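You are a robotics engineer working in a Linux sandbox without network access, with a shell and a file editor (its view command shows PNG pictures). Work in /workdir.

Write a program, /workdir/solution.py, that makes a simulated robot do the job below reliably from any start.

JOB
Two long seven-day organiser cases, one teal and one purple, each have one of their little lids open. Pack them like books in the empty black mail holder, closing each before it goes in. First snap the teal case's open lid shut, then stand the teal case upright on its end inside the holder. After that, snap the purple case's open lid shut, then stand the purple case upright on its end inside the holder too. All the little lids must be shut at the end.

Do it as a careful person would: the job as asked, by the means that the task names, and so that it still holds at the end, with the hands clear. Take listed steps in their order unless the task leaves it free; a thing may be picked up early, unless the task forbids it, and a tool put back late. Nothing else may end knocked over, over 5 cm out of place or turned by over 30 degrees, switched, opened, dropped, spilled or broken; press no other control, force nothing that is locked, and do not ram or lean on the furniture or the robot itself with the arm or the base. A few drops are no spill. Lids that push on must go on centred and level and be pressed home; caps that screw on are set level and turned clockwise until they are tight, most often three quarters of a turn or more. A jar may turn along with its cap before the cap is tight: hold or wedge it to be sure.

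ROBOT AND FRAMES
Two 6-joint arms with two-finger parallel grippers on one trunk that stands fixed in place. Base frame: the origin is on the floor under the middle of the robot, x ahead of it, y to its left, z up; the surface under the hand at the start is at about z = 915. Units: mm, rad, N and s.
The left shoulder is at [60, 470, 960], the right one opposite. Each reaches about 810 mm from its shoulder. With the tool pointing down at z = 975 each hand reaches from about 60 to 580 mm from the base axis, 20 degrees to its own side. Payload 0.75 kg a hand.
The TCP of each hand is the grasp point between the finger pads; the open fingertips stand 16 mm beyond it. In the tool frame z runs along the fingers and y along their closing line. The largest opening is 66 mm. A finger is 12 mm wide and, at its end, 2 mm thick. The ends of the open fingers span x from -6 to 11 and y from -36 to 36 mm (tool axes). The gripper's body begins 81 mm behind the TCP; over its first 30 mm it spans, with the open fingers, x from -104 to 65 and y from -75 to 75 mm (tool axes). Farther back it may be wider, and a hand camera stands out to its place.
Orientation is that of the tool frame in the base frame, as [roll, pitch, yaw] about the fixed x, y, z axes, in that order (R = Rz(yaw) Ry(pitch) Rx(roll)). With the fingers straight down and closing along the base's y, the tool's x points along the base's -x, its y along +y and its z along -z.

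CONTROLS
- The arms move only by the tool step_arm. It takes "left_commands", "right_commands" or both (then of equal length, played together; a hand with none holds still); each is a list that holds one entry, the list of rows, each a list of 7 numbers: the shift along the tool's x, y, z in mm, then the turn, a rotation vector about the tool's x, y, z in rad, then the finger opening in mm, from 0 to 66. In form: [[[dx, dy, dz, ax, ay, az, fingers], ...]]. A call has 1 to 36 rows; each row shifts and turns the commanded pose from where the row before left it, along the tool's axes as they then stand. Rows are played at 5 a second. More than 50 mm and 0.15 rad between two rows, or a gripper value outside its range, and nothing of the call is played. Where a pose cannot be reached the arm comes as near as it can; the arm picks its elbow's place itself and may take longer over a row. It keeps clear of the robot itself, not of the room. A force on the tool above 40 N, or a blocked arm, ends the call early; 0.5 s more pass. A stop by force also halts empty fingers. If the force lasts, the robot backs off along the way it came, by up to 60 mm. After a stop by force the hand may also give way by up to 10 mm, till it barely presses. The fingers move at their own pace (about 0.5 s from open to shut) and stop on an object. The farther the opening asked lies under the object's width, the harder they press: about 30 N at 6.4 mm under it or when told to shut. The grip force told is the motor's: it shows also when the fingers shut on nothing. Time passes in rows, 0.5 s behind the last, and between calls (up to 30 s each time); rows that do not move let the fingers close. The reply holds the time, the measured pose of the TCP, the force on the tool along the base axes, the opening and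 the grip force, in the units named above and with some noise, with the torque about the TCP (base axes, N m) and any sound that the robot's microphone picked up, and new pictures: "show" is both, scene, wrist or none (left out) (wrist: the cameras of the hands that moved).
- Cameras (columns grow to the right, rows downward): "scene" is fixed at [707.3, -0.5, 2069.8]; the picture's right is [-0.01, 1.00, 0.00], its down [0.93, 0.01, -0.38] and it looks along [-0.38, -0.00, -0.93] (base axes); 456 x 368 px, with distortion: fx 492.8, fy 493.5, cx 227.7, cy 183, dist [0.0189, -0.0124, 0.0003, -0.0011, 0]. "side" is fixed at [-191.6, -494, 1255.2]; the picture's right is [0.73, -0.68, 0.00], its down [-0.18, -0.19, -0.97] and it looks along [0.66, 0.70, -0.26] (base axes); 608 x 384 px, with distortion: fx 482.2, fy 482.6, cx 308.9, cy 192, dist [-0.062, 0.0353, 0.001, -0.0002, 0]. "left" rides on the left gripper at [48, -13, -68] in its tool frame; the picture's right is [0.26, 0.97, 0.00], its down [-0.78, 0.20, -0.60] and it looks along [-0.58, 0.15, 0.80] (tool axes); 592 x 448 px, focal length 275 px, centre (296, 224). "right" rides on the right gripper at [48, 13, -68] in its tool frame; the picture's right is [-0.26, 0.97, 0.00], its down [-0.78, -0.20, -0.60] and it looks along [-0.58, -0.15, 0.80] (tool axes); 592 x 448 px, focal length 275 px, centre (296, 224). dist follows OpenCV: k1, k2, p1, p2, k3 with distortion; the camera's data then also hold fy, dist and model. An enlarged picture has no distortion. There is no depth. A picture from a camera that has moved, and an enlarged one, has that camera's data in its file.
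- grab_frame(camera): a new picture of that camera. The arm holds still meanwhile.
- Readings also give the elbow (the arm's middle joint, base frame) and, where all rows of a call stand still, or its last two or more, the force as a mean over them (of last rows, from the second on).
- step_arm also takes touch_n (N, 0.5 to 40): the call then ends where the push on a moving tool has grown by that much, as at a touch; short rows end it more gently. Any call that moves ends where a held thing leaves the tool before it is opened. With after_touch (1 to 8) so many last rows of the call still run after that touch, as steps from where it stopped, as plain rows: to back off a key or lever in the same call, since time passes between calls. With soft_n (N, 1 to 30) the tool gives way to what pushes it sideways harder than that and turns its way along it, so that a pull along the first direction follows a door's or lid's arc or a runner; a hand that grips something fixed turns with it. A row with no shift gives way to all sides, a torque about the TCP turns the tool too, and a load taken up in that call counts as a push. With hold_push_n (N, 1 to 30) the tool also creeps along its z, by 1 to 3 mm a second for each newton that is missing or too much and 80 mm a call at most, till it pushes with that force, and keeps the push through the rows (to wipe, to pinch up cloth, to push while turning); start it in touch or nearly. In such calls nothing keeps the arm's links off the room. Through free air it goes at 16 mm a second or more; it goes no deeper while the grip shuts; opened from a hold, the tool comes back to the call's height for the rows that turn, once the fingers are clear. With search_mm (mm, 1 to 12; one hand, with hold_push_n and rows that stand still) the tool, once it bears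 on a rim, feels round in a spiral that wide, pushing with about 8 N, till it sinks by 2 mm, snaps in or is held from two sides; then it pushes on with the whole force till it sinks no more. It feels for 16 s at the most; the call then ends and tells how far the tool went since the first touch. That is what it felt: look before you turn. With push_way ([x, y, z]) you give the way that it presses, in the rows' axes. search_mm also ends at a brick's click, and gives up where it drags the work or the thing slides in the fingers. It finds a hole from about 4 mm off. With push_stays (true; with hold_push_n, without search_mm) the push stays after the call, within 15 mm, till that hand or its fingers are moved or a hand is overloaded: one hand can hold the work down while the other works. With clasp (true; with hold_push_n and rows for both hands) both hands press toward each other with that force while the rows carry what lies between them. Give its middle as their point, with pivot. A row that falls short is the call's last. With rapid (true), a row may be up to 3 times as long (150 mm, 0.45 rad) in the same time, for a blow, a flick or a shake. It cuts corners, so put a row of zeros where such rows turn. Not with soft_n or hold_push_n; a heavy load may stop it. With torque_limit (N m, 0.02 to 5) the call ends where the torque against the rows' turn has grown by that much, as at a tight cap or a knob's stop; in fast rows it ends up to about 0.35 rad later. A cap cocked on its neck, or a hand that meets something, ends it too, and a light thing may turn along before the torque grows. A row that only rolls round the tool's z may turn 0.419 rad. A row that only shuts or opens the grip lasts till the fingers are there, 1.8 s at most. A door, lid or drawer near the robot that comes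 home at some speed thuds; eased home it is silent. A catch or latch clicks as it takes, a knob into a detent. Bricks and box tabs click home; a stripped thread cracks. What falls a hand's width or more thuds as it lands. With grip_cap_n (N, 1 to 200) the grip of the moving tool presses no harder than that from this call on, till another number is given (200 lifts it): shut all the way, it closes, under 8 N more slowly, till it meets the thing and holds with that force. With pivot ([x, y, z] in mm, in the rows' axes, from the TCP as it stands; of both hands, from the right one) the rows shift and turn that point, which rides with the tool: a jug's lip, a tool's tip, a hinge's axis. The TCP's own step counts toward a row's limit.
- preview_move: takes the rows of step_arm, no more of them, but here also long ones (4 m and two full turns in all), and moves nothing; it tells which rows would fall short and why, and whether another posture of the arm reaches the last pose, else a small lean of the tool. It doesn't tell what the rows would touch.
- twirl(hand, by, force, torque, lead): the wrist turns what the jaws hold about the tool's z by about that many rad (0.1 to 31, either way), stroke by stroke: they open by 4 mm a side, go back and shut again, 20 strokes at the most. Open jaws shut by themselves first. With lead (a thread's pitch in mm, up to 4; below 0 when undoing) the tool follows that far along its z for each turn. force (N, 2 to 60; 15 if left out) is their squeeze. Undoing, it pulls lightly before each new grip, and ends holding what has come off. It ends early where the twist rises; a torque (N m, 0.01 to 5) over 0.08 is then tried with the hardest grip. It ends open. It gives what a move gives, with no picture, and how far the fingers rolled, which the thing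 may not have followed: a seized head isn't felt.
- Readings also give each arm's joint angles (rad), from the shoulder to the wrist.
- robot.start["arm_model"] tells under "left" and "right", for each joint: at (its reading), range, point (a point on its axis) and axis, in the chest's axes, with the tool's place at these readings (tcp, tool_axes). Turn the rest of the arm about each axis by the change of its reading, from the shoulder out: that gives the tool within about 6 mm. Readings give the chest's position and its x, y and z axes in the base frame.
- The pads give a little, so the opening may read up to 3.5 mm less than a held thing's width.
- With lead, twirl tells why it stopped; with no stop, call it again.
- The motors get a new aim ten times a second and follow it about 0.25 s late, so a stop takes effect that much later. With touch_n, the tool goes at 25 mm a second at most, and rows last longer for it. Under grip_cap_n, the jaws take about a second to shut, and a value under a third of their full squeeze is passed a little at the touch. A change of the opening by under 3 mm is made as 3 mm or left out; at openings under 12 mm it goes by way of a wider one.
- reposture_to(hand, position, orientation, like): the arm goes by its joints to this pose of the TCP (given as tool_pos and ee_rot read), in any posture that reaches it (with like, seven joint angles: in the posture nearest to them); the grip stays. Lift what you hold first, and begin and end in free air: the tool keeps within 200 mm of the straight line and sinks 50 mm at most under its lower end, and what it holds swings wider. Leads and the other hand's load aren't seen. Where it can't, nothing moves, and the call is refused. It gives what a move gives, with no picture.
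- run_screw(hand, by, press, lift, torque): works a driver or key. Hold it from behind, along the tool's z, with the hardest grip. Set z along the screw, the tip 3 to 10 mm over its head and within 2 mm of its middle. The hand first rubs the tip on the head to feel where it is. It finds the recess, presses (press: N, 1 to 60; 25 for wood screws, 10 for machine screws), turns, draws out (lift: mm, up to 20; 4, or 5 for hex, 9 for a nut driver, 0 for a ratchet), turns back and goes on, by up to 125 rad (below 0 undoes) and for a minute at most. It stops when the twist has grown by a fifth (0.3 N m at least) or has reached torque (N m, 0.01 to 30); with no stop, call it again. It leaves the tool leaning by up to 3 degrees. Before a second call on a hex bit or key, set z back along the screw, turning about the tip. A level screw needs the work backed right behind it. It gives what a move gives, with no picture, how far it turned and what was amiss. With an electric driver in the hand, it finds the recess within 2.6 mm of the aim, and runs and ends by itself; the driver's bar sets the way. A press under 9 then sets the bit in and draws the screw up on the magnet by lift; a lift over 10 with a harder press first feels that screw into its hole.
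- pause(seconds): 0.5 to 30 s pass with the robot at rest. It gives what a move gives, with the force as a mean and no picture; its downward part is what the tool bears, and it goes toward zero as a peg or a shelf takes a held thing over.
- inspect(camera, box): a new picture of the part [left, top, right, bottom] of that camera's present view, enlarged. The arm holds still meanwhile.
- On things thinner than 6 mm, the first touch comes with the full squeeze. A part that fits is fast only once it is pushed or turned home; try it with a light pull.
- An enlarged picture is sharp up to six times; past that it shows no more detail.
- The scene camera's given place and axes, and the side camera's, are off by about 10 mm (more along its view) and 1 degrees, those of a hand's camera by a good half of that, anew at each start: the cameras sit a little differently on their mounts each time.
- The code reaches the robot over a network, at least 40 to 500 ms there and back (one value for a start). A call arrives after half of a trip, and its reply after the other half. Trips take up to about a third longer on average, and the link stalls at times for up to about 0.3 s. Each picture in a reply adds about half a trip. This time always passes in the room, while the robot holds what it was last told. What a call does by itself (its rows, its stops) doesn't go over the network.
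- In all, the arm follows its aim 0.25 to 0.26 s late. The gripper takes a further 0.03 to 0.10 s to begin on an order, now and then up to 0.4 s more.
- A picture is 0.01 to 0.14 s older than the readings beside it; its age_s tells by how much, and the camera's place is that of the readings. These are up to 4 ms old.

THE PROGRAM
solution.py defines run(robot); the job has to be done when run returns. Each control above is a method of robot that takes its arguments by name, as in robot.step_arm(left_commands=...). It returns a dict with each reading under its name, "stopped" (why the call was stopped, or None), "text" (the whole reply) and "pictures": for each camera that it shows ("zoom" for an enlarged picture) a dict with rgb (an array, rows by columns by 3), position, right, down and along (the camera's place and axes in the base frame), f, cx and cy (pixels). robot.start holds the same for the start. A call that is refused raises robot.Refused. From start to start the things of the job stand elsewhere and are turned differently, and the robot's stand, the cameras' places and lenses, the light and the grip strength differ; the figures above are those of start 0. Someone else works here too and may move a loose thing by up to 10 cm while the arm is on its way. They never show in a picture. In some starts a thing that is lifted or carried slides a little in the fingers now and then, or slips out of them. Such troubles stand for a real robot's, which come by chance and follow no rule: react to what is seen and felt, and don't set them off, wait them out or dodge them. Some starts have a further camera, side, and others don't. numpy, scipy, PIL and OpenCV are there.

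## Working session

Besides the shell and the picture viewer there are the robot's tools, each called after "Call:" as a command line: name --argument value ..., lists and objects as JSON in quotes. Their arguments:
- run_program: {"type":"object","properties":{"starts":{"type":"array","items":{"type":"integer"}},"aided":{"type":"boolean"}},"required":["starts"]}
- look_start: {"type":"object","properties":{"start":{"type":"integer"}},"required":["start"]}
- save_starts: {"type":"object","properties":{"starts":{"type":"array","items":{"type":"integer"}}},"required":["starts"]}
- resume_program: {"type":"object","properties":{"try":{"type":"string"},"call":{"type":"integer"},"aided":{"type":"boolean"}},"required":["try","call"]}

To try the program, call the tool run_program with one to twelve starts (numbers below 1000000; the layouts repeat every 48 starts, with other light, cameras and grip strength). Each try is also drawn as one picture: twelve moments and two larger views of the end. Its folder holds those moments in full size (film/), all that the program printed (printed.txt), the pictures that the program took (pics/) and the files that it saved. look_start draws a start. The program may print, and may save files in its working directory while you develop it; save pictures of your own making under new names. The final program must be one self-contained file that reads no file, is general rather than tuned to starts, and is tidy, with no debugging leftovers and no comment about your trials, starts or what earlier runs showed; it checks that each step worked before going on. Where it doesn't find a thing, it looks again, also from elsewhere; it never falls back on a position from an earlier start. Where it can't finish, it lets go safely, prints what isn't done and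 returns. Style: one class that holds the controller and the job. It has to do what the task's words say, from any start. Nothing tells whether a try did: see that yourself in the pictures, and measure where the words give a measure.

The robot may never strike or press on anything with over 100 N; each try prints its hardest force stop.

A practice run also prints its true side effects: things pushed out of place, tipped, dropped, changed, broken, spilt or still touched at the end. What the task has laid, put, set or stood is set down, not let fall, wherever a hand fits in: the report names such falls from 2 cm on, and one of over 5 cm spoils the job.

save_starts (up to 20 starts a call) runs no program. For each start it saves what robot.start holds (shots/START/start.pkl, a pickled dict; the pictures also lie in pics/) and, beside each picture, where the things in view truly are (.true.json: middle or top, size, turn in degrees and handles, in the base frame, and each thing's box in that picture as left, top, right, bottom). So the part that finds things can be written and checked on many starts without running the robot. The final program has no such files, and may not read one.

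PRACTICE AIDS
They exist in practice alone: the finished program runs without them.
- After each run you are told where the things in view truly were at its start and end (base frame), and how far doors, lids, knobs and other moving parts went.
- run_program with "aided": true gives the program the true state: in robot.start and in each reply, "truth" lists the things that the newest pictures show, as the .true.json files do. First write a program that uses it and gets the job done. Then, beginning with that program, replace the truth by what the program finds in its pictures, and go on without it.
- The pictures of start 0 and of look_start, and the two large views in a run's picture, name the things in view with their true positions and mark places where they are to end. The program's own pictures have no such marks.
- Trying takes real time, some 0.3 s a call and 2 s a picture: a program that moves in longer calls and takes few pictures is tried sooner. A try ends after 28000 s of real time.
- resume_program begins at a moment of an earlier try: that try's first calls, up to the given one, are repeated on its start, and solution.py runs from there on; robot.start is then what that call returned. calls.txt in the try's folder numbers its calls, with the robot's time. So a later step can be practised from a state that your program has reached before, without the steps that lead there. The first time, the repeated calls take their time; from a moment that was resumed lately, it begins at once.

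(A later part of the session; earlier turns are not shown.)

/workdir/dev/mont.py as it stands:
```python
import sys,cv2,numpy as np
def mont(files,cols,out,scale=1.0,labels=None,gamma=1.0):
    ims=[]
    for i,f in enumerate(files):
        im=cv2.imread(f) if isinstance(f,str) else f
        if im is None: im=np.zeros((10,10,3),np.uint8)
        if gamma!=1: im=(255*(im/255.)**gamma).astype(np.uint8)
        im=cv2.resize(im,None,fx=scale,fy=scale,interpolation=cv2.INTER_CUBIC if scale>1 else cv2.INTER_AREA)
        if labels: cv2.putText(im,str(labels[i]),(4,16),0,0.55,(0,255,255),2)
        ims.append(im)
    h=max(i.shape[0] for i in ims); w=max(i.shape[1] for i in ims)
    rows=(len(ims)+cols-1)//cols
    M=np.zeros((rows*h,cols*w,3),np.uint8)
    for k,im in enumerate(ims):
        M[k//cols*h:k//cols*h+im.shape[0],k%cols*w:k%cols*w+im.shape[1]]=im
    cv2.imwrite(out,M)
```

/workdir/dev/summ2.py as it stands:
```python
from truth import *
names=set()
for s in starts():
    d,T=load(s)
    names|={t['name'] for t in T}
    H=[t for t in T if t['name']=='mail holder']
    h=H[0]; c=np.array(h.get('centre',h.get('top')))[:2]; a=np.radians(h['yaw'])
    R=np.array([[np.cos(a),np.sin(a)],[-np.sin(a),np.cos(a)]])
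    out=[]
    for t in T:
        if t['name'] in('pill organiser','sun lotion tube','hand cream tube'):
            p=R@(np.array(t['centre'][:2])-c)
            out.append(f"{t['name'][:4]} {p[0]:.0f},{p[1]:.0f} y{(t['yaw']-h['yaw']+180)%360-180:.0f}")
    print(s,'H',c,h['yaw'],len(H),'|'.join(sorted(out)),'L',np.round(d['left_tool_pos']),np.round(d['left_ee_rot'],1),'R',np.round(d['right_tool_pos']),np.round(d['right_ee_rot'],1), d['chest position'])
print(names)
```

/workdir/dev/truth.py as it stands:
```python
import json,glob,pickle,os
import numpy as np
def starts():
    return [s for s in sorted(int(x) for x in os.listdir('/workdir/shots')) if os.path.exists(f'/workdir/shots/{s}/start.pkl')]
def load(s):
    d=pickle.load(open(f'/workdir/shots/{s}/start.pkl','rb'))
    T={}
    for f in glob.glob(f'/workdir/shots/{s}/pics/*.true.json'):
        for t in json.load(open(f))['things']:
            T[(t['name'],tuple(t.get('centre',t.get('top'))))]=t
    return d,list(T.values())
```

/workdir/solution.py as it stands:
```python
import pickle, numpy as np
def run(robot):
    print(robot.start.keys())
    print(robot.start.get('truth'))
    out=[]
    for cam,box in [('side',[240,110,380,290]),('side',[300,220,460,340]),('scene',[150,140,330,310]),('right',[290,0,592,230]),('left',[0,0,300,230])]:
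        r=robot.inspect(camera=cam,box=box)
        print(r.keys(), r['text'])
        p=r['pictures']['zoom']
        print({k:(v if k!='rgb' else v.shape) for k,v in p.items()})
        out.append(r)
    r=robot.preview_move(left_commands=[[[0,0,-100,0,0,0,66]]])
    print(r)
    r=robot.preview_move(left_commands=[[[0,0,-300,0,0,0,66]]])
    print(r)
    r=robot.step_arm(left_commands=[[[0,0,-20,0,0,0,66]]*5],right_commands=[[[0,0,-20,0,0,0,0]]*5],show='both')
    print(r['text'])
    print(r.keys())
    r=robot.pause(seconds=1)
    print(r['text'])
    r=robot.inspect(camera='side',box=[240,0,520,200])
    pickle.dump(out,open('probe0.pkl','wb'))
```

View /workdir/dev/m1.png

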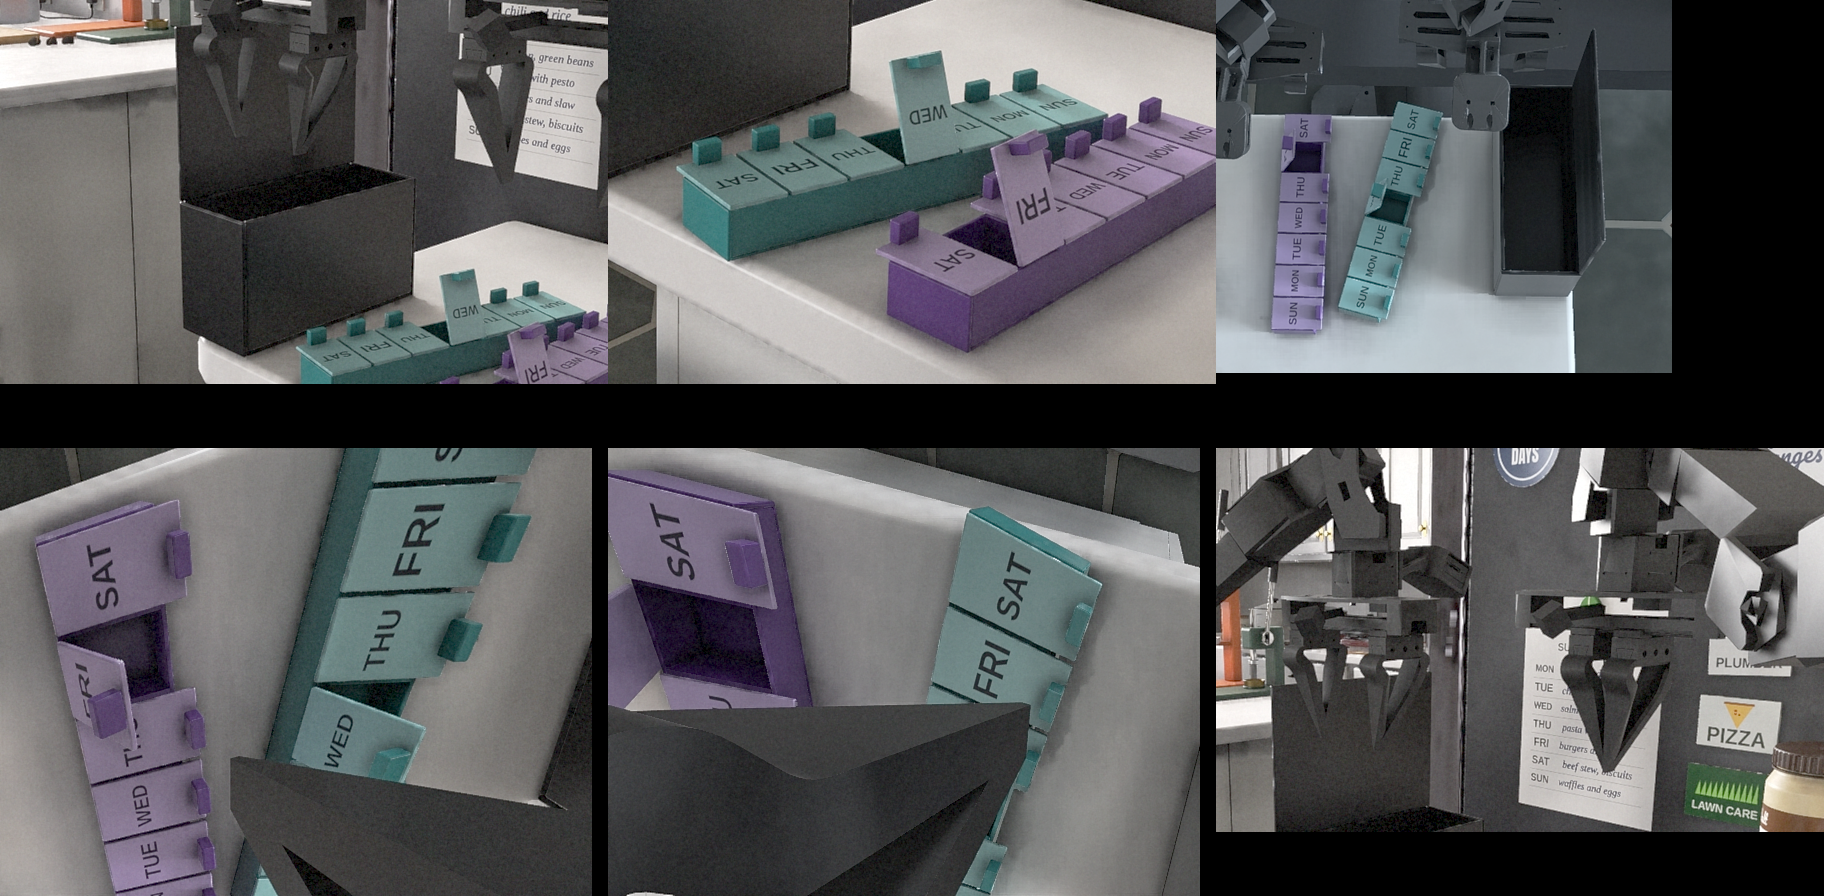

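```bash
cd /workdir
cat > dev/kin.py <<'E'
import numpy as np
from scipy.spatial.transform import Rotation as Rot
L1,L2,L3,CRANK=305.94,300.0,199.7,np.arctan2(60,300)
SH={'left':np.array([60.,470,960]),'right':np.array([60.,-470,960])}
SG={'left':np.array([-1,1,1,-1,1,-1.]),'right':np.ones(6)}
LO=np.array([-3.05433,-1.81514,0.03491,-3.05433,-1.8326,-3.05433]); HI=np.array([3.05433,1.22173,3.10669,3.05433,2.19911,3.05433])
def Rx(a): c,s=np.cos(a),np.sin(a); return np.array([[1,0,0],[0,c,-s],[0,s,c]])
def Ry(a): c,s=np.cos(a),np.sin(a); return np.array([[c,0,s],[0,1,0],[-s,0,c]])
def Rz(a): c,s=np.cos(a),np.sin(a); return np.array([[c,-s,0],[s,c,0],[0,0,1]])
def pose(R=np.eye(3),p=(0,0,0)):
    T=np.eye(4); T[:3,:3]=R; T[:3,3]=p; return T
def inv(T): return pose(T[:3,:3].T,-T[:3,:3].T@T[:3,3])
def wrap(a): return (a+np.pi)%(2*np.pi)-np.pi
def fk(side,q):
    a=np.asarray(q)*SG[side]
    Z=Rz(a[0]); e=SH[side]+Z@Ry(a[1]+CRANK)[:,2]*L1
    F=Z@Ry(a[1]+a[2]); w=e+F[:,2]*L2
    R=F@Rz(a[3])@Ry(a[4])@Rz(a[5])
    return pose(R,w+R[:,2]*L3)
def ik(side,T):
    w=T[:3,3]-T[:3,2]*L3-SH[side]
    r=np.hypot(w[0],w[1]); d=np.linalg.norm(w)
    if d>L1+L2-0.01 or d<60: return []
    phi=np.arctan2(w[1],w[0])
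    up=np.arctan2(r,w[2])-np.arccos((L1*L1+d*d-L2*L2)/(2*L1*d))
    bend=np.pi-np.arccos((L1*L1+L2*L2-d*d)/(2*L1*L2))
    q2=up-CRANK; q3=bend+CRANK
    M=(Rz(phi)@Ry(q2+q3)).T@T[:3,:3]
    out=[]
    for s in (1,-1):
        q5=s*np.arccos(np.clip(M[2,2],-1,1))
        q=np.array([phi,q2,q3,np.arctan2(s*M[1,2],s*M[0,2]),q5,np.arctan2(s*M[2,1],-s*M[2,0])])*SG[side]
        out.append(q)
    return out
def margin(q): return min((q-LO).min(),(HI-q).min())
def read_q(r,side): return np.delete(np.array(r[side+'_joint angles']),2)
def read_T(r,side): return pose(Rot.from_euler('xyz',r[side+'_ee_rot']).as_matrix(),r[side+'_tool_pos'])
E
cat > dev/t_kin.py <<'E'
from truth import *; from kin import *
for s in starts()[:6]:
    d,_=load(s)
    for side in SH:
        q=read_q(d,side); T=read_T(d,side); F=fk(side,q)
        print(s,side,np.round(F[:3,3]-T[:3,3],1),np.round(Rot.from_matrix(F[:3,:3]@T[:3,:3].T).as_rotvec(),3),np.round(ik(side,T)[0]-q,3))
E
cd dev; python3 t_kin.py; sed -i 's/    h=H\[0\];/    if not H: print(s,"no holder"); continue\n    h=H[0];/' summ2.py; python3 summ2.py | tail -21 | cut -c1-200 | sed 's/\[ *-*3.1 -*0\. *-*3.1\]//g; s/hand 95,-365 y-165|//; s/|sun  30,-385 y-155//' | cut -c1-130
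```

```text
0 left [ 0.1 -0.5 -0.5] [ 0.     0.001 -0.002] [-0.    -0.002  0.002 -0.001 -0.001  0.002]
0 right [ 0.7  0.5 -0.4] [0.    0.001 0.002] [ 0.001 -0.003  0.003 -0.001 -0.     0.002]
1 left [ 0.4  0.3 -0.2] [-0.     0.001 -0.001] [-0.001 -0.002  0.002  0.001 -0.     0.001]
1 right [-0.   0.1  0.4] [0.001 0.001 0.002] [ 0.    -0.001  0.003 -0.001 -0.001  0.002]
2 left [ 0.5 -0.4  0.2] [-0.001  0.001 -0.002] [ 0.    -0.002  0.003 -0.002 -0.001  0.002]
2 right [0.4 0.  0. ] [-0.001  0.    -0.   ] [-0.    -0.001  0.001  0.001 -0.    -0.001]
27 H [375.  20.] 0.0 2 pill 136,-97 y172|pill 93,-232 y-148 L [ 284.   58. 1108.]  R [ 306. -285. 1168.]  [-0.0, -0.2, 959.9]
28 H [216. 244.] 45.0 2 pill 25,-250 y-180|pill 74,-151 y178 L [ 310.  282. 1107.]  R [ 289.  -28. 1101.]  [-0.0, 0.1, 960.0]
29 no holder
32 H [375.  20.] 0.0 1 pill -5,-185 y-179|pill 25,-250 y-180 L [ 301.  470. 1158.]  R [ 299. -294. 1177.]  [0.2, -0.1, 960.0]
33 H [286. 244.] 45.0 2 pill 12,-88 y-5|pill 18,-259 y18 L [ 369.  296. 1107.]  R [ 288.  -37. 1105.]  [-0.1, 0.0, 959.9]
34 H [475. 120.] 0.0 2 pill -2,-165 y176|pill 25,-250 y-180 L [ 279.   82. 1105.]  R [ 305. -180. 1106.]  [-0.1, 0.0, 959.9]
35 H [425. -30.] 0.0 1 pill -86,-212 y88|pill 81,-238 y-165 L [ 300.  470. 1158.]  R [ 337. -455. 1162.]  [0.1, 0.1, 959.9]
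36 H [325. -30.] 0.0 1 pill -3,-128 y-171|pill 33,-245 y-7 L [ 397.  470. 1136.]  R [ 272. -318. 1140.]  [0.1, -0.3, 960.0]
38 H [375.  20.] 0.0 1 pill 22,-235 y-19|pill 60,-117 y5 L [ 397.  470. 1124.]  R [ 300. -292. 1128.]  [0.2, -0.0, 959.9]
39 H [322.  67.] 45.0 2 pill 114,-134 y-157|pill 25,-250 y-180 L [ 401.  122. 1105.]  R [ 264. -122. 1106.]  [-0.1, -0.0, 960.0]
40 H [216. 315.] 45.0 2 pill 35,-105 y10|pill 92,-229 y171 L [ 359.  435. 1137.]  R [ 300. -470. 1159.]  [0.1, 0.1, 960.1]
41 H [325. -30.] 0.0 1 pill 32,-125 y-170|pill 7,-255 y-2 L [ 301.  470. 1145.]  R [ 266. -323. 1148.]  [0.0, -0.0, 960.0]
43 H [475.  20.] 0.0 2 pill 10,-122 y-170|pill 73,-215 y-180 L [ 289.   35. 1105.]  R [ 336. -250. 1106.]  [-0.0, 0.1, 960.1]
44 H [325.  70.] 0.0 1 pill 0,-154 y-177|pill 55,-259 y-12 L [ 397.  469. 1103.]  R [ 340. -244. 1106.]  [0.1, 0.0, 960.0]
45 H [216. 244.] 45.0 2 pill 21,-165 y179|pill 25,-250 y-180 L [ 388.  421. 1106.]  R [ 301. -470. 1158.]  [0.1, 0.1, 960.0]
47 H [325. -30.] 0.0 1 pill 48,-112 y-179|pill 50,-249 y167 L [ 300.  470. 1158.]  R [ 272. -318. 1180.]  [0.0, -0.1, 960.0]
54 H [375.  20.] 0.0 1 pill 120,-147 y-17|pill 59,-259 y169 L [ 397.  470. 1102.]  R [ 328. -260. 1107.]  [0.1, -0.1, 959.8]
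78 H [375. 120.] 0.0 2 pill -9,-148 y-174|pill 25,-250 y-180 L [ 283.   57. 1105.]  R [ 288. -208. 1135.]  [0.1, -0.1, 960.1]
79 H [325. -30.] 0.0 1 pill -16,-233 y-15|pill 125,-95 y170 L [ 301.  470. 1158.]  R [ 290. -302. 1170.]  [-0.2, -0.0, 960.0]
85 H [375. 120.] 0.0 1 pill 25,-250 y-180|pill 29,-88 y2 L [ 347.  697. 1083.]  R [ 307. -176. 1106.]  [-0.2, -0.2, 959.8]
{'spare tuesday lid', 'powder jar', 'spare sunday lid', 'thursday lid', 'spare monday lid', 'supplement bottle', 'spare wednesday Traceback (most recent call last):
  File "/workdir/dev/t_kin.py", line 6, in <module>
    print(s,side,np.round(F[:3,3]-T[:3,3],1),np.round(Rot.from_matrix(F[:3,:3]@T[:3,:3].T).as_rotvec(),3),np.round(ik(side,T)[0]-q,3))
                                                                                                                   ~~~~~~~~~~^^^
IndexError: list index out of range
```

```bash
cd /workdir; cat > dev/harness.py <<'E'
import pickle
def project(p,X):
    X=np.atleast_2d(X)-p['position']; z=X@p['along']
    return np.c_[X@p['right']/z*p['f']+p['cx'],X@p['down']/z*p.get('fy',p['f'])+p['cy']]
class H:
    def __init__(s,robot):
        s.robot=robot; s.r=robot.start; s.log=[]; s.g={'left':66,'right':66}; s.truth=robot.start.get('truth')
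    def T(s,side): return read_T(s.r,side)
    def q(s,side): return read_q(s.r,side)
    def rows(s,side,poses,**kw):
        A=s.T(side); rows=[]
        for B in poses:
            D=inv(A)@B; rows.append([*map(float,D[:3,3]),*map(float,Rot.from_matrix(D[:3,:3]).as_rotvec()),s.g[side]]); A=B
        for i in range(0,len(rows),36):
            s.r=s.robot.step_arm(**{side+'_commands':[rows[i:i+36]]},**kw)
            if s.r.get('truth'): s.truth=s.r['truth']
            ex=[k+': '+str(v) for k,v in s.r.items() if 'reach' in k or 'sound' in k or 'hear' in k]
            if s.r['stopped'] or ex: print('  !!',s.r['stopped'],ex); break
    def line(s,side,B,mm=25,rad=0.1,**kw):
        A=s.T(side); w=Rot.from_matrix(A[:3,:3].T@B[:3,:3]).as_rotvec()
        n=int(max(1,np.ceil(np.linalg.norm(B[:3,3]-A[:3,3])/mm),np.ceil(np.linalg.norm(w)/rad)))
        s.rows(side,[pose(A[:3,:3]@Rot.from_rotvec(w*t).as_matrix(),A[:3,3]+(B[:3,3]-A[:3,3])*t) for t in np.arange(1,n+1)/n],**kw)
    def err(s,side,B):
        A=s.T(side); return np.round(A[:3,3]-B[:3,3],1),np.round(np.degrees(Rot.from_matrix(A[:3,:3]@B[:3,:3].T).as_rotvec()),1)
    def go(s,side,B,n=2,verbose=True,**kw):
        for i in range(n):
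            s.line(side,B,**kw)
            if verbose: print('  go',*s.err(side,B),end=';')
        if verbose: print(np.round(s.q(side),2))
    def grip(s,side,g,**kw):
        s.g[side]=g; s.rows(side,[s.T(side)]*2,**kw)
    def snap(s,cam,tag=''):
        r=s.robot.grab_frame(camera=cam); p=list(r['pictures'].values())[0]
        s.log.append(dict(tag=tag,cam=cam,pic=p,r={k:v for k,v in s.r.items() if k not in('pictures','arm_model')},truth=r.get('truth'))); return p
    def zoom(s,cam,X,half,tag=''):
        p=s.robot.start['pictures'][cam]; u=project(p,X)[0]; z=(np.array(X)-p['position'])@p['along']; h=half*p['f']/z
        Hh,W=p['rgb'].shape[:2]
        box=[int(max(0,u[0]-h*W/Hh)),int(max(0,u[1]-h)),int(min(W,u[0]+h*W/Hh)),int(min(Hh,u[1]+h))]
        r=s.robot.inspect(camera=cam,box=box); p=r['pictures']['zoom']
        s.log.append(dict(tag=tag,cam=cam,zoom=1,pic=p,r={k:v for k,v in s.r.items() if k not in('pictures','arm_model')},truth=r.get('truth'))); return p
    def save(s): pickle.dump(s.log,open('log.pkl','wb'))
def tool(az,down,roll=0,p=(0,0,0)):
    "tool pointing to azimuth az, 'down' degrees under the horizontal"
    return pose(Rz(np.radians(az))@Ry(np.radians(90+down))@Rz(np.radians(roll)),p)
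E
cat > dev/exp1.py <<'E'
def run(robot):
    h=H(robot); a='right'
    try:
        h.go(a,tool(0,90,0,(356,-300,1130)))
        for i in range(3):
            h.grip(a,66); print(np.round(h.T(a)[:3,3],1))
        h.snap(a,'down')
        P=np.array([470,-130,1080.])
        h.go(a,tool(30,45,0,P)); h.snap(a,'45')
        for roll in (0,90,-90):
            B=tool(35,0,roll,P); h.go(a,B)
            h.zoom('scene',P-B[:3,2]*70,130,f'r{roll}'); h.zoom('side',P-B[:3,2]*70,130,f'r{roll}')
            if roll==0:
                h.grip(a,0); h.zoom('scene',P-B[:3,2]*70,130,'closed'); h.snap(a,'closed'); h.grip(a,66)
            if roll==90: h.go(a,tool(35,0,0,P),n=1)
        h.go(a,tool(35,0,0,P),n=1)
        h.grip(a,0)
        for az,dn,roll,p in [(0,90,0,(400,-150,1080)),(0,90,40,(400,-150,1080)),(0,90,-40,(400,-150,1080)),(0,90,0,(330,-200,1050)),(0,90,0,(440,-170,1040)),(0,70,0,(400,-170,1060)),(0,50,0,(420,-170,1060)),(40,60,0,(420,-170,1060)),(-30,70,0,(420,-130,1060)),(0,90,0,(400,-150,1080))]:
            h.go(a,tool(az,dn,roll,p)); h.snap(a,f'{az},{dn},{roll}')
    finally: h.save()
E
cat > dev/mk.sh <<'E'
#!/bin/bash
cd /workdir; cat "${@/#/dev/}" > solution.py
E
chmod +x dev/mk.sh; dev/mk.sh kin.py harness.py exp1.py
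```

```text
(no output)
```

Call:
run_program --starts '[25]' --aided true

```text
start 25: the program ran to its end; ended at 61 s after 58 calls; force stops 0; side effects: none; picture: runs/005_start25/film.png
truly, at the start (base frame, mm): wednesday lid middle [516.0, -84.0, 971.0], turned to 70.0 degrees (shut 0.0, open 110.0); pill organiser middle [518.0, -96.0, 928.0], turned 10.0 degrees; mail holder top [375.0, 20.0, 919.0], turned 0.0 degrees; spare friday lid middle [508.0, -217.0, 971.0], turned to 70.0 degrees (shut 0.0, open 110.0); pill organiser middle [439.0, -213.0, 928.0], turned -14.0 degrees; sun lotion tube middle [405.0, -365.0, 965.0], turned -155.0 degrees; hand cream tube middle [470.0, -345.0, 982.0], turned -165.0 degrees; craft glue bottle middle [455.0, -450.0, 990.0], turned 180.0 degrees; spare tuesday lid middle [404.0, -213.0, 943.0], turned to -0.0 degrees (shut 0.0, open 110.0); spare monday lid middle [371.0, -205.0, 943.0], turned to -0.0 degrees (shut 0.0, open 110.0); spare wednesday lid middle [437.0, -221.0, 943.0], turned to -0.0 degrees (shut 0.0, open 110.0); spare sunday lid middle [338.0, -197.0, 943.0], turned to -0.0 degrees (shut 0.0, open 110.0); spare thursday lid middle [470.0, -229.0, 943.0], turned to -0.0 degrees (shut 0.0, open 110.0); spare saturday lid middle [536.0, -245.0, 943.0], turned to -0.0 degrees (shut 0.0, open 110.0); powder jar middle [605.0, -375.0, 982.0], turned -120.0 degrees; supplement bottle middle [580.0, -465.0, 970.0], turned 180.0 degrees
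truly, at the end (base frame, mm): wednesday lid middle [516.0, -84.0, 971.0], turned to 70.0 degrees (shut 0.0, open 110.0); pill organiser middle [518.0, -96.0, 928.0], turned 10.0 degrees; mail holder top [375.0, 20.0, 919.0], turned 0.0 degrees; spare friday lid middle [508.0, -217.0, 971.0], turned to 70.0 degrees (shut 0.0, open 110.0); pill organiser middle [439.0, -213.0, 928.0], turned -14.0 degrees; sunday lid middle [419.0, -122.0, 943.0], turned to -0.0 degrees (shut 0.0, open 110.0); monday lid middle [452.0, -116.0, 943.0], turned to -0.0 degrees (shut 0.0, open 110.0); spare monday lid middle [371.0, -205.0, 943.0], turned to -0.0 degrees (shut 0.0, open 110.0); spare tuesday lid middle [404.0, -213.0, 943.0], turned to -0.0 degrees (shut 0.0, open 110.0); spare sunday lid middle [338.0, -197.0, 943.0], turned to -0.0 degrees (shut 0.0, open 110.0); spare wednesday lid middle [437.0, -221.0, 943.0], turned to -0.0 degrees (shut 0.0, open 110.0); tuesday lid middle [486.0, -110.0, 943.0], turned to -0.0 degrees (shut 0.0, open 110.0); spare thursday lid middle [470.0, -229.0, 943.0], turned to -0.0 degrees (shut 0.0, open 110.0); mail holder middle [375.0, 20.0, 1040.0], turned 0.0 degrees; thursday lid middle [553.0, -98.0, 943.0], turned to -0.0 degrees (shut 0.0, open 110.0); spare saturday lid middle [536.0, -245.0, 943.0], turned to -0.0 degrees (shut 0.0, open 110.0)
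truly, parts that move: wednesday lid turns from 0 (shut) to 110 (open) degrees: 70 at the start, 70 to 70 on the way, 70 at the end; spare friday lid turns from 0 (shut) to 110 (open) degrees: 70 at the start, 70 to 70 on the way, 70 at the end; spare tuesday lid turns from 0 (shut) to 110 (open) degrees: -0 at the start, -0 to -0 on the way, -0 at the end; spare monday lid turns from 0 (shut) to 110 (open) degrees: -0 at the start, -0 to -0 on the way, -0 at the end; spare wednesday lid turns from 0 (shut) to 110 (open) degrees: -0 at the start, -0 to -0 on the way, -0 at the end; spare sunday lid turns from 0 (shut) to 110 (open) degrees: -0 at the start, -0 to -0 on the way, -0 at the end; spare thursday lid turns from 0 (shut) to 110 (open) degrees: -0 at the start, -0 to -0 on the way, -0 at the end; spare saturday lid turns from 0 (shut) to 110 (open) degrees: -0 at the start, -0 to -0 on the way, -0 at the end
  !! stopped in row 3 (right hand): the arm was blocked; the commanded pose is now the measured one []
  go [-1.4 -6.3 -5.8] [-0.4  0.5 -0.2];  go [-2.9 -5.7 -4.3] [-0.2  0.9 -0.3];[ 0.51 -0.04  1.4   0.    1.8   0.51]
[ 353.1 -305.3 1125.8]
[ 353.1 -305.2 1125.8]
[ 353.1 -305.  1126. ]
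  !! stopped in row 2 (right hand): the arm was blocked; the commanded pose is now the measured one []
  go [-111.6 -171.    45.5] [-11.2  43.4 -28.2];  go [ 0.5 -2.8  6.8] [ 0.3  0.1 -0.4];[ 0.75  0.11  1.54 -0.24  0.73  0.35]
  go [-1.   1.7 -0.8] [-0.5 -0.2  0.4];  go [-0.7  0.7 -0.4] [ 0.1 -0.3  0.1];[ 0.74  0.1   2.09 -2.92  0.64  2.96]
  !! None ['right hand out of reach, approached as far as the arm can: row 2 (row 2: joint 6 at its end (1 is at the shoulder); short by 2.0 mm and 0.07 rad)']
  go [ 0.6 -0.9 -2.9] [-68.8 -47.7  -0.4];  !! None ['right hand out of reach, approached as far as the arm can: row 1 (row 1: joint 6 at its end (1 is at the shoulder); short by 1.0 mm and 0.07 rad)']
  go [-0.5 -0.1 -4.3] [-68.  -46.2  -0.5];[ 0.75  0.1   2.09 -2.86  0.63  3.05]
  go [-1.   1.4 -3.8] [-0.   0.4  0. ];[ 0.74  0.1   2.09 -2.91  0.63  2.96]
  go [ 0.1  1.  -2.7] [0.2 0.4 0.2];  go [ 0.8  0.3 -3.1] [-0.2  0.3  0.1];[ 0.74  0.1   2.09 -2.92  0.62  1.39]
  go [ 0.2  0.7 -0.8] [-0.6 -0.5 -0.2];[ 0.74  0.1   2.08 -2.92  0.63  2.94]
  go [-2.7 -2.3 10.9] [ 0.8 -1.1 -0. ];  go [-0.1  0.3 -0.5] [-0.1  0.1 -0.1];[0.76 0.42 0.92 0.   1.8  0.76]
  go [ 0.2  0.4 -0.6] [-0.1  0.2  0.5];  go [ 0.3  0.4 -0.6] [-0.1  0.2 -0.2];[0.75 0.42 0.92 0.   1.81 1.46]
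  go [ 2.2  0.8 -2.6] [ 0.  -0.1 -0.7];  go [ 2.   0.6 -2.8] [-0.  -0.   0.1];[0.75 0.42 0.93 0.   1.8  0.05]
  go [ 1.  -0.8 -3.4] [-0.9  0.6  0.5];  go [-0.9  0.1  0.3] [ 0.1  0.3 -0. ];[0.78 0.08 1.51 0.   1.56 0.78]
  go [-4.8 -1.8 11.4] [ 0.9 -0.9 -0.5];  go [1.3 1.2 0.6] [ 0.3 -0.1  0.1];[0.67 0.46 0.98 0.   1.7  0.66]
  go [  4.    2.1 -11.7] [-1.1  1.4  0.3];  go [-0.6 -1.1 -0.4] [-0.3 -0.3 -0.3];[ 0.84  0.15  1.42 -0.27  1.34  0.87]
  go [-0.6  0.5  0.8] [0.3 0.1 0. ];  go [-0.7  0.   1. ] [ 0.  -0.5  0.1];[ 0.92  0.07  1.64 -0.64  1.05  1.13]
  go [-2.7 -2.   3.2] [ 0.3 -0.2 -0.2];  go [-1.3 -1.2  5.3] [ 0.5 -0.5  0.1];[ 0.69  0.02  1.62  0.    0.96 -0.01]
  go [ 2.6 -1.   1.5] [ 0.2 -0.2  0.2];  go [ 0.9  0.9 -0.1] [-0.2  0.3  0. ];[ 0.89  0.46  0.97 -0.35  1.66  1.37]
  go [  0.4   3.5 -14.3] [-1.2  0.8 -0.5];  go [ 0.6  1.4 -3.5] [-0.5  0.9  0.1];[0.75 0.43 0.91 0.   1.82 0.75]
```

View /workdir/runs/005_start25/film.png

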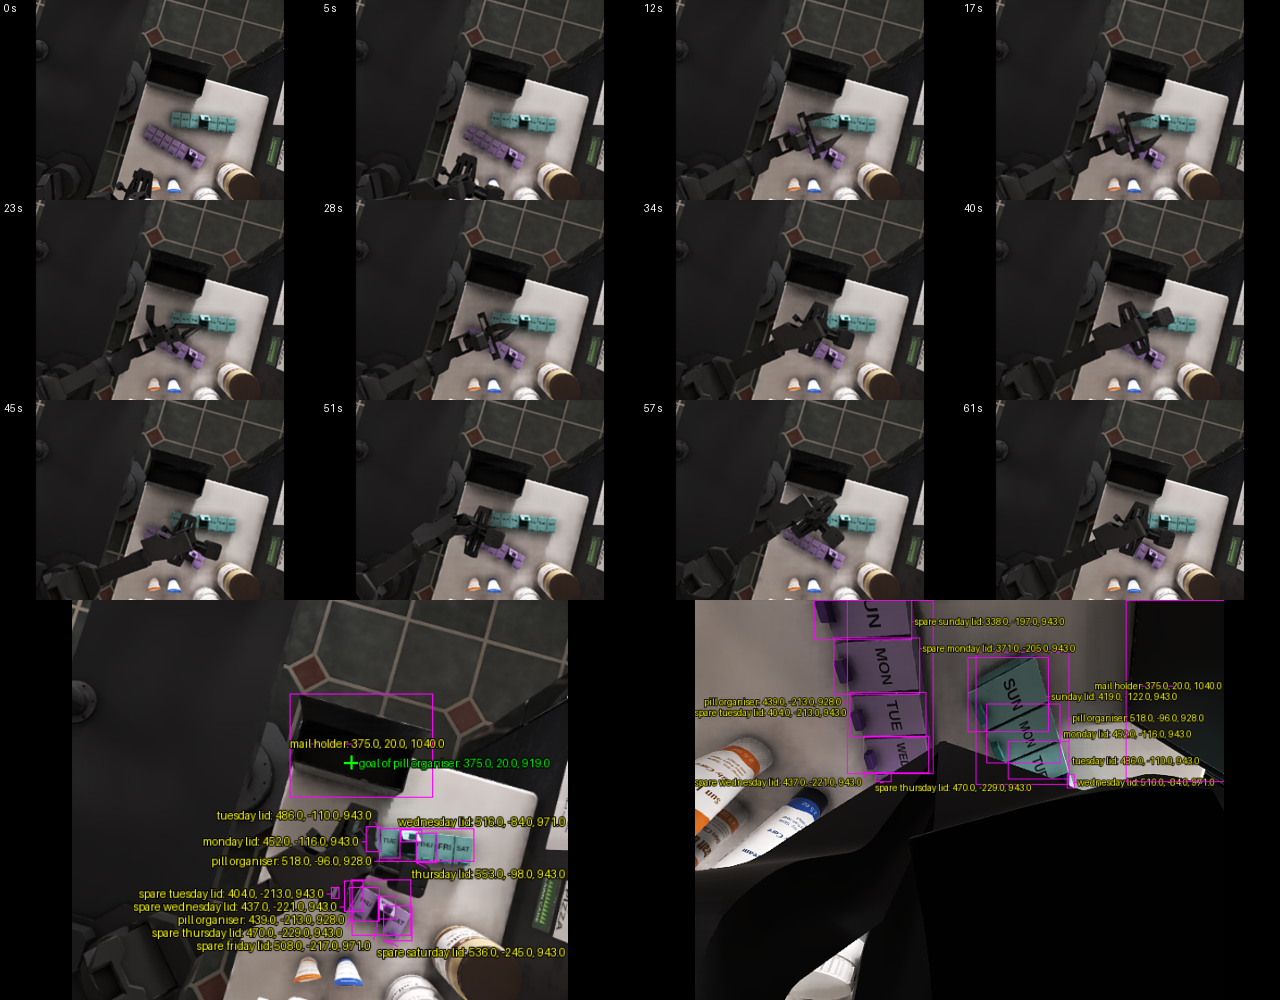

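```bash
cd /workdir; head -12 runs/005_start25/calls.txt; python3 -c "
import sys,glob,pickle; sys.path.insert(0,'dev')
from mont import *
L=pickle.load(open('runs/005_start25/log.pkl','rb'))
Z=[l for l in L if l.get('zoom')]
mont([l['pic']['rgb'][...,::-1].copy() for l in Z],3,'dev/m1.png',1,[l['tag'] for l in Z],gamma=0.6)
"
```

```text
1 1.5 s step_arm
2 2.4 s step_arm
3 3.3 s step_arm
4 4.3 s step_arm
5 5.3 s step_arm
6 5.3 s grab_frame
7 6.4 s step_arm
8 8.9 s step_arm
9 9.0 s grab_frame
10 11.6 s step_arm
11 12.3 s step_arm
12 12.4 s inspect
```

View /workdir/dev/m1.png

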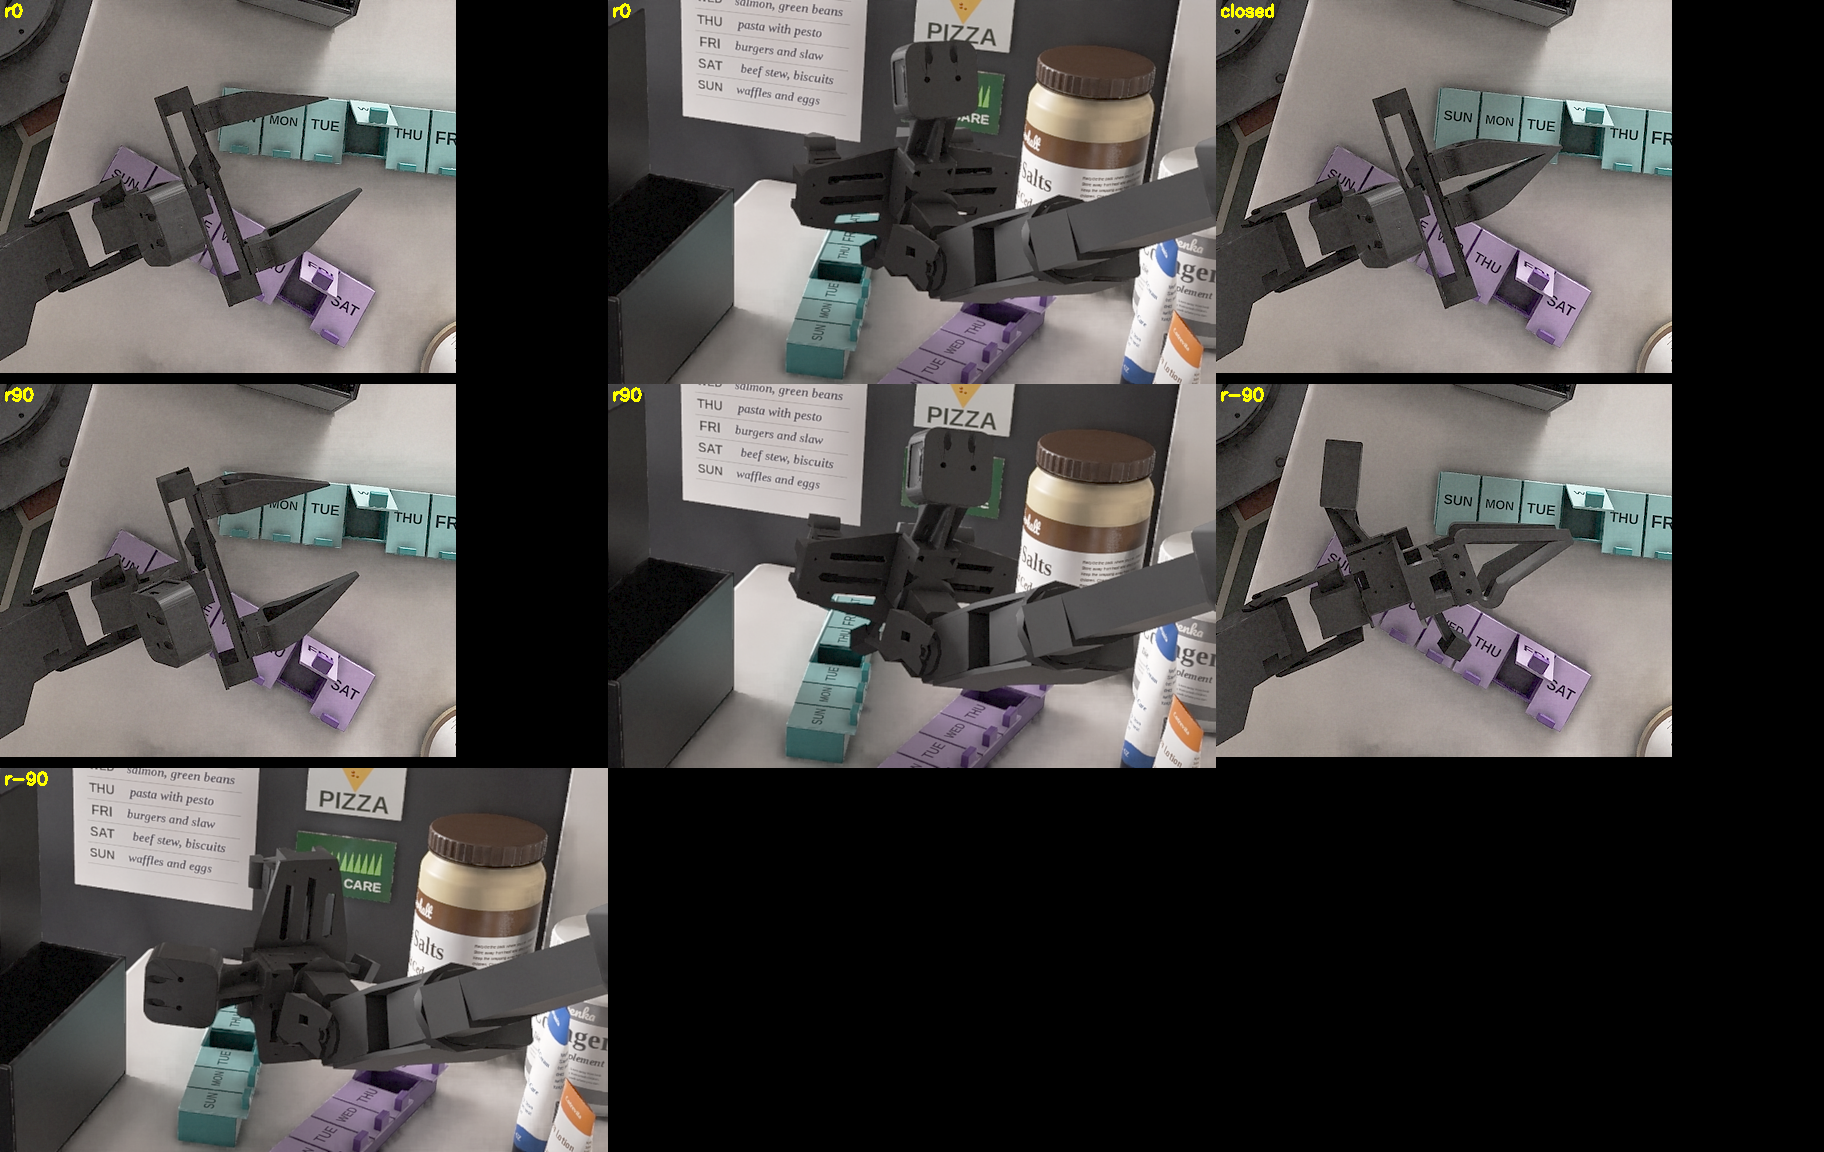

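```bash
cd /workdir/dev; cat > rect.py <<'E'
import pickle,cv2,numpy as np
from kin import *
from mont import mont
def project(p,X):
    X=np.atleast_2d(X)-p['position']; z=X@p['along']
    x=X@p['right']/z; y=X@p['down']/z
    if 'dist' in p:
        k1,k2,p1,p2,k3=p['dist']; r=x*x+y*y; g=1+k1*r+k2*r*r+k3*r**3
        x,y=x*g+2*p1*x*y+p2*(r+2*x*x),y*g+p1*(r+2*y*y)+2*p2*x*y
    return np.c_[x*p['f']+p['cx'],y*p.get('fy',p['f'])+p['cy']]
def rect(p,o,u,v,ur,vr,s=3,step=20,gamma=0.6):
    a=np.arange(ur[0],ur[1],1/s); b=np.arange(vr[0],vr[1],1/s); A,B=np.meshgrid(a,b)
    X=o+A.reshape(-1,1)*u+B.reshape(-1,1)*v
    uv=project(p,X).reshape(*A.shape,2).astype(np.float32)-0.5
    im=cv2.remap(p['rgb'][...,::-1].copy(),uv[...,0],uv[...,1],cv2.INTER_CUBIC)
    im=(255*(im/255.)**gamma).astype(np.uint8)
    if step:
      ov=im.copy()
      for x in range(int(np.ceil(ur[0]/step))*step,ur[1],step):
        cv2.line(ov,(int((x-ur[0])*s),0),(int((x-ur[0])*s),im.shape[0]),(0,255,255),1); cv2.putText(im,str(x),(int((x-ur[0])*s)-10,12),0,0.4,(0,0,255),1); cv2.putText(ov,str(x),(int((x-ur[0])*s)-10,12),0,0.4,(0,0,255),1)
      for y in range(int(np.ceil(vr[0]/step))*step,vr[1],step):
        cv2.line(ov,(0,int((y-vr[0])*s)),(im.shape[1],int((y-vr[0])*s)),(0,255,255),1); cv2.putText(im,str(y),(0,int((y-vr[0])*s)+4),0,0.4,(0,0,255),1); cv2.putText(ov,str(y),(0,int((y-vr[0])*s)+4),0,0.4,(0,0,255),1)
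      im=cv2.addWeighted(im,0.65,ov,0.35,0)
    return im
if __name__=='__main__':
    L=pickle.load(open('../runs/005_start25/log.pkl','rb'))
    Z=[l for l in L if l.get('zoom') and l['cam']=='scene']
    ims=[]
    for l in Z:
        T=read_T(l['r'],'right')
        if l['tag'] in('r0',): ims.append(rect(l['pic'],T[:3,3],T[:3,2],T[:3,1],(-240,40),(-120,120)))
        if l['tag']=='r-90': ims.append(rect(l['pic'],T[:3,3],T[:3,2],T[:3,0],(-240,40),(-140,100)))
    mont(ims,2,'m1.png')
E
python3 rect.py
```

```text
(no output)
```

View /workdir/dev/m1.png

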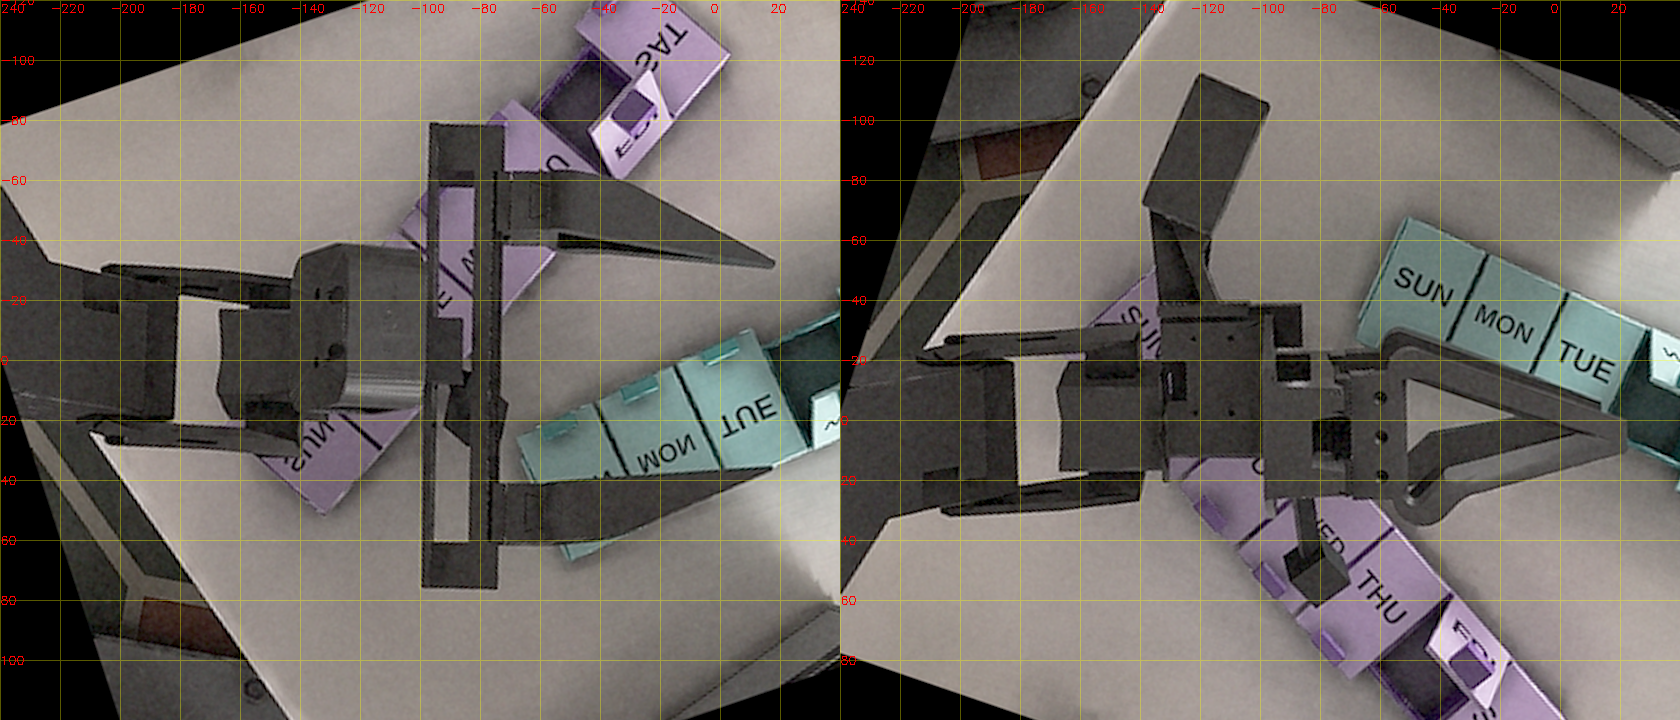

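```bash
cd /workdir/dev
cat > t2.py <<'E'
from truth import *; from kin import *; from mont import *
ims=[];lab=[]
for s in starts()[:14]:
    d,_=load(s); o=[]
    for side in SH:
        p=d['pictures'][side]; T=read_T(d,side)
        o.append(f"{np.round(T[:3,:3].T@(p['position']-T[:3,3]))} {np.round(T[:3,:3].T@p['along'],2)} f{p['f']:.0f} {p['rgb'].shape[:2]} {'dist' in p}")
    p=d['pictures']['scene']
    print(s,*o,'scene',np.round(p['position']),round(p['f']),p['rgb'].shape[:2])
    if len(ims)<12: ims.append(d['pictures']['right' if s%2 else 'left']['rgb'][...,::-1].copy()); lab.append(s)
mont(ims,4,'m1.png',0.75,lab,0.7)
E
python3 t2.py
```

```text
0 [ 48. -12. -67.] [-0.58  0.15  0.8 ] f275 (448, 592) False [ 48.  13. -67.] [-0.58 -0.15  0.8 ] f275 (448, 592) False scene [ 707.   -0. 2070.] 493 (368, 456)
1 [ 48. -12. -67.] [-0.58  0.15  0.8 ] f275 (448, 592) False [ 49.  12. -67.] [-0.58 -0.15  0.8 ] f275 (448, 592) False scene [ 382.  141. 2022.] 493 (368, 456)
2 [ 47. -12. -67.] [-0.58  0.15  0.8 ] f275 (448, 592) False [ 48.  14. -67.] [-0.58 -0.15  0.8 ] f275 (448, 592) False scene [  92.   41. 1978.] 362 (368, 456)
3 [ 47. -11. -67.] [-0.58  0.15  0.8 ] f275 (448, 592) False [ 48.  14. -67.] [-0.58 -0.15  0.8 ] f275 (448, 592) False scene [ 181. -105. 1827.] 400 (368, 456)
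4 [ 48. -12. -67.] [-0.58  0.15  0.8 ] f275 (448, 592) False [ 49.  13. -67.] [-0.58 -0.15  0.8 ] f275 (448, 592) False scene [ 446.   24. 1796.] 460 (368, 456)
5 [ 48. -14. -67.] [-0.58  0.15  0.8 ] f275 (448, 592) False [ 46.  12. -67.] [-0.58 -0.15  0.8 ] f275 (448, 592) False scene [  37. -172. 1928.] 389 (368, 456)
7 [ 47. -12. -67.] [-0.58  0.15  0.8 ] f275 (448, 592) False [ 48.  14. -67.] [-0.58 -0.15  0.8 ] f275 (448, 592) False scene [ 558.   76. 1789.] 493 (368, 456)
8 [ 47. -13. -67.] [-0.58  0.15  0.8 ] f275 (448, 592) False [ 47.  14. -67.] [-0.58 -0.15  0.8 ] f275 (448, 592) False scene [ 186.  167. 1977.] 493 (368, 456)
9 [ 48. -14. -67.] [-0.58  0.15  0.8 ] f275 (448, 592) False [ 47.  12. -66.] [-0.58 -0.15  0.8 ] f275 (448, 592) False scene [ 503.   54. 1871.] 482 (368, 456)
10 [ 49. -13. -67.] [-0.58  0.15  0.8 ] f275 (448, 592) False [ 48.  12. -67.] [-0.58 -0.15  0.8 ] f275 (448, 592) False scene [ -41. -155. 1883.] 391 (368, 456)
11 [ 47. -13. -67.] [-0.58  0.15  0.8 ] f275 (448, 592) False [ 47.  13. -67.] [-0.58 -0.15  0.8 ] f275 (448, 592) False scene [ 252.  166. 1992.] 493 (368, 456)
12 [ 48. -12. -67.] [-0.58  0.15  0.8 ] f275 (448, 592) False [ 49.  12. -67.] [-0.58 -0.15  0.8 ] f275 (448, 592) False scene [ 238.  329. 1912.] 338 (368, 456)
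13 [ 47. -14. -67.] [-0.58  0.15  0.8 ] f275 (448, 592) False [ 47.  12. -67.] [-0.58 -0.15  0.8 ] f275 (448, 592) False scene [ 547.  114. 1783.] 493 (368, 456)
14 [ 47. -12. -67.] [-0.57  0.15  0.8 ] f275 (448, 592) False [ 48.  14. -66.] [-0.58 -0.15  0.8 ] f275 (448, 592) False scene [ 494.   76. 1901.] 474 (368, 456)
```

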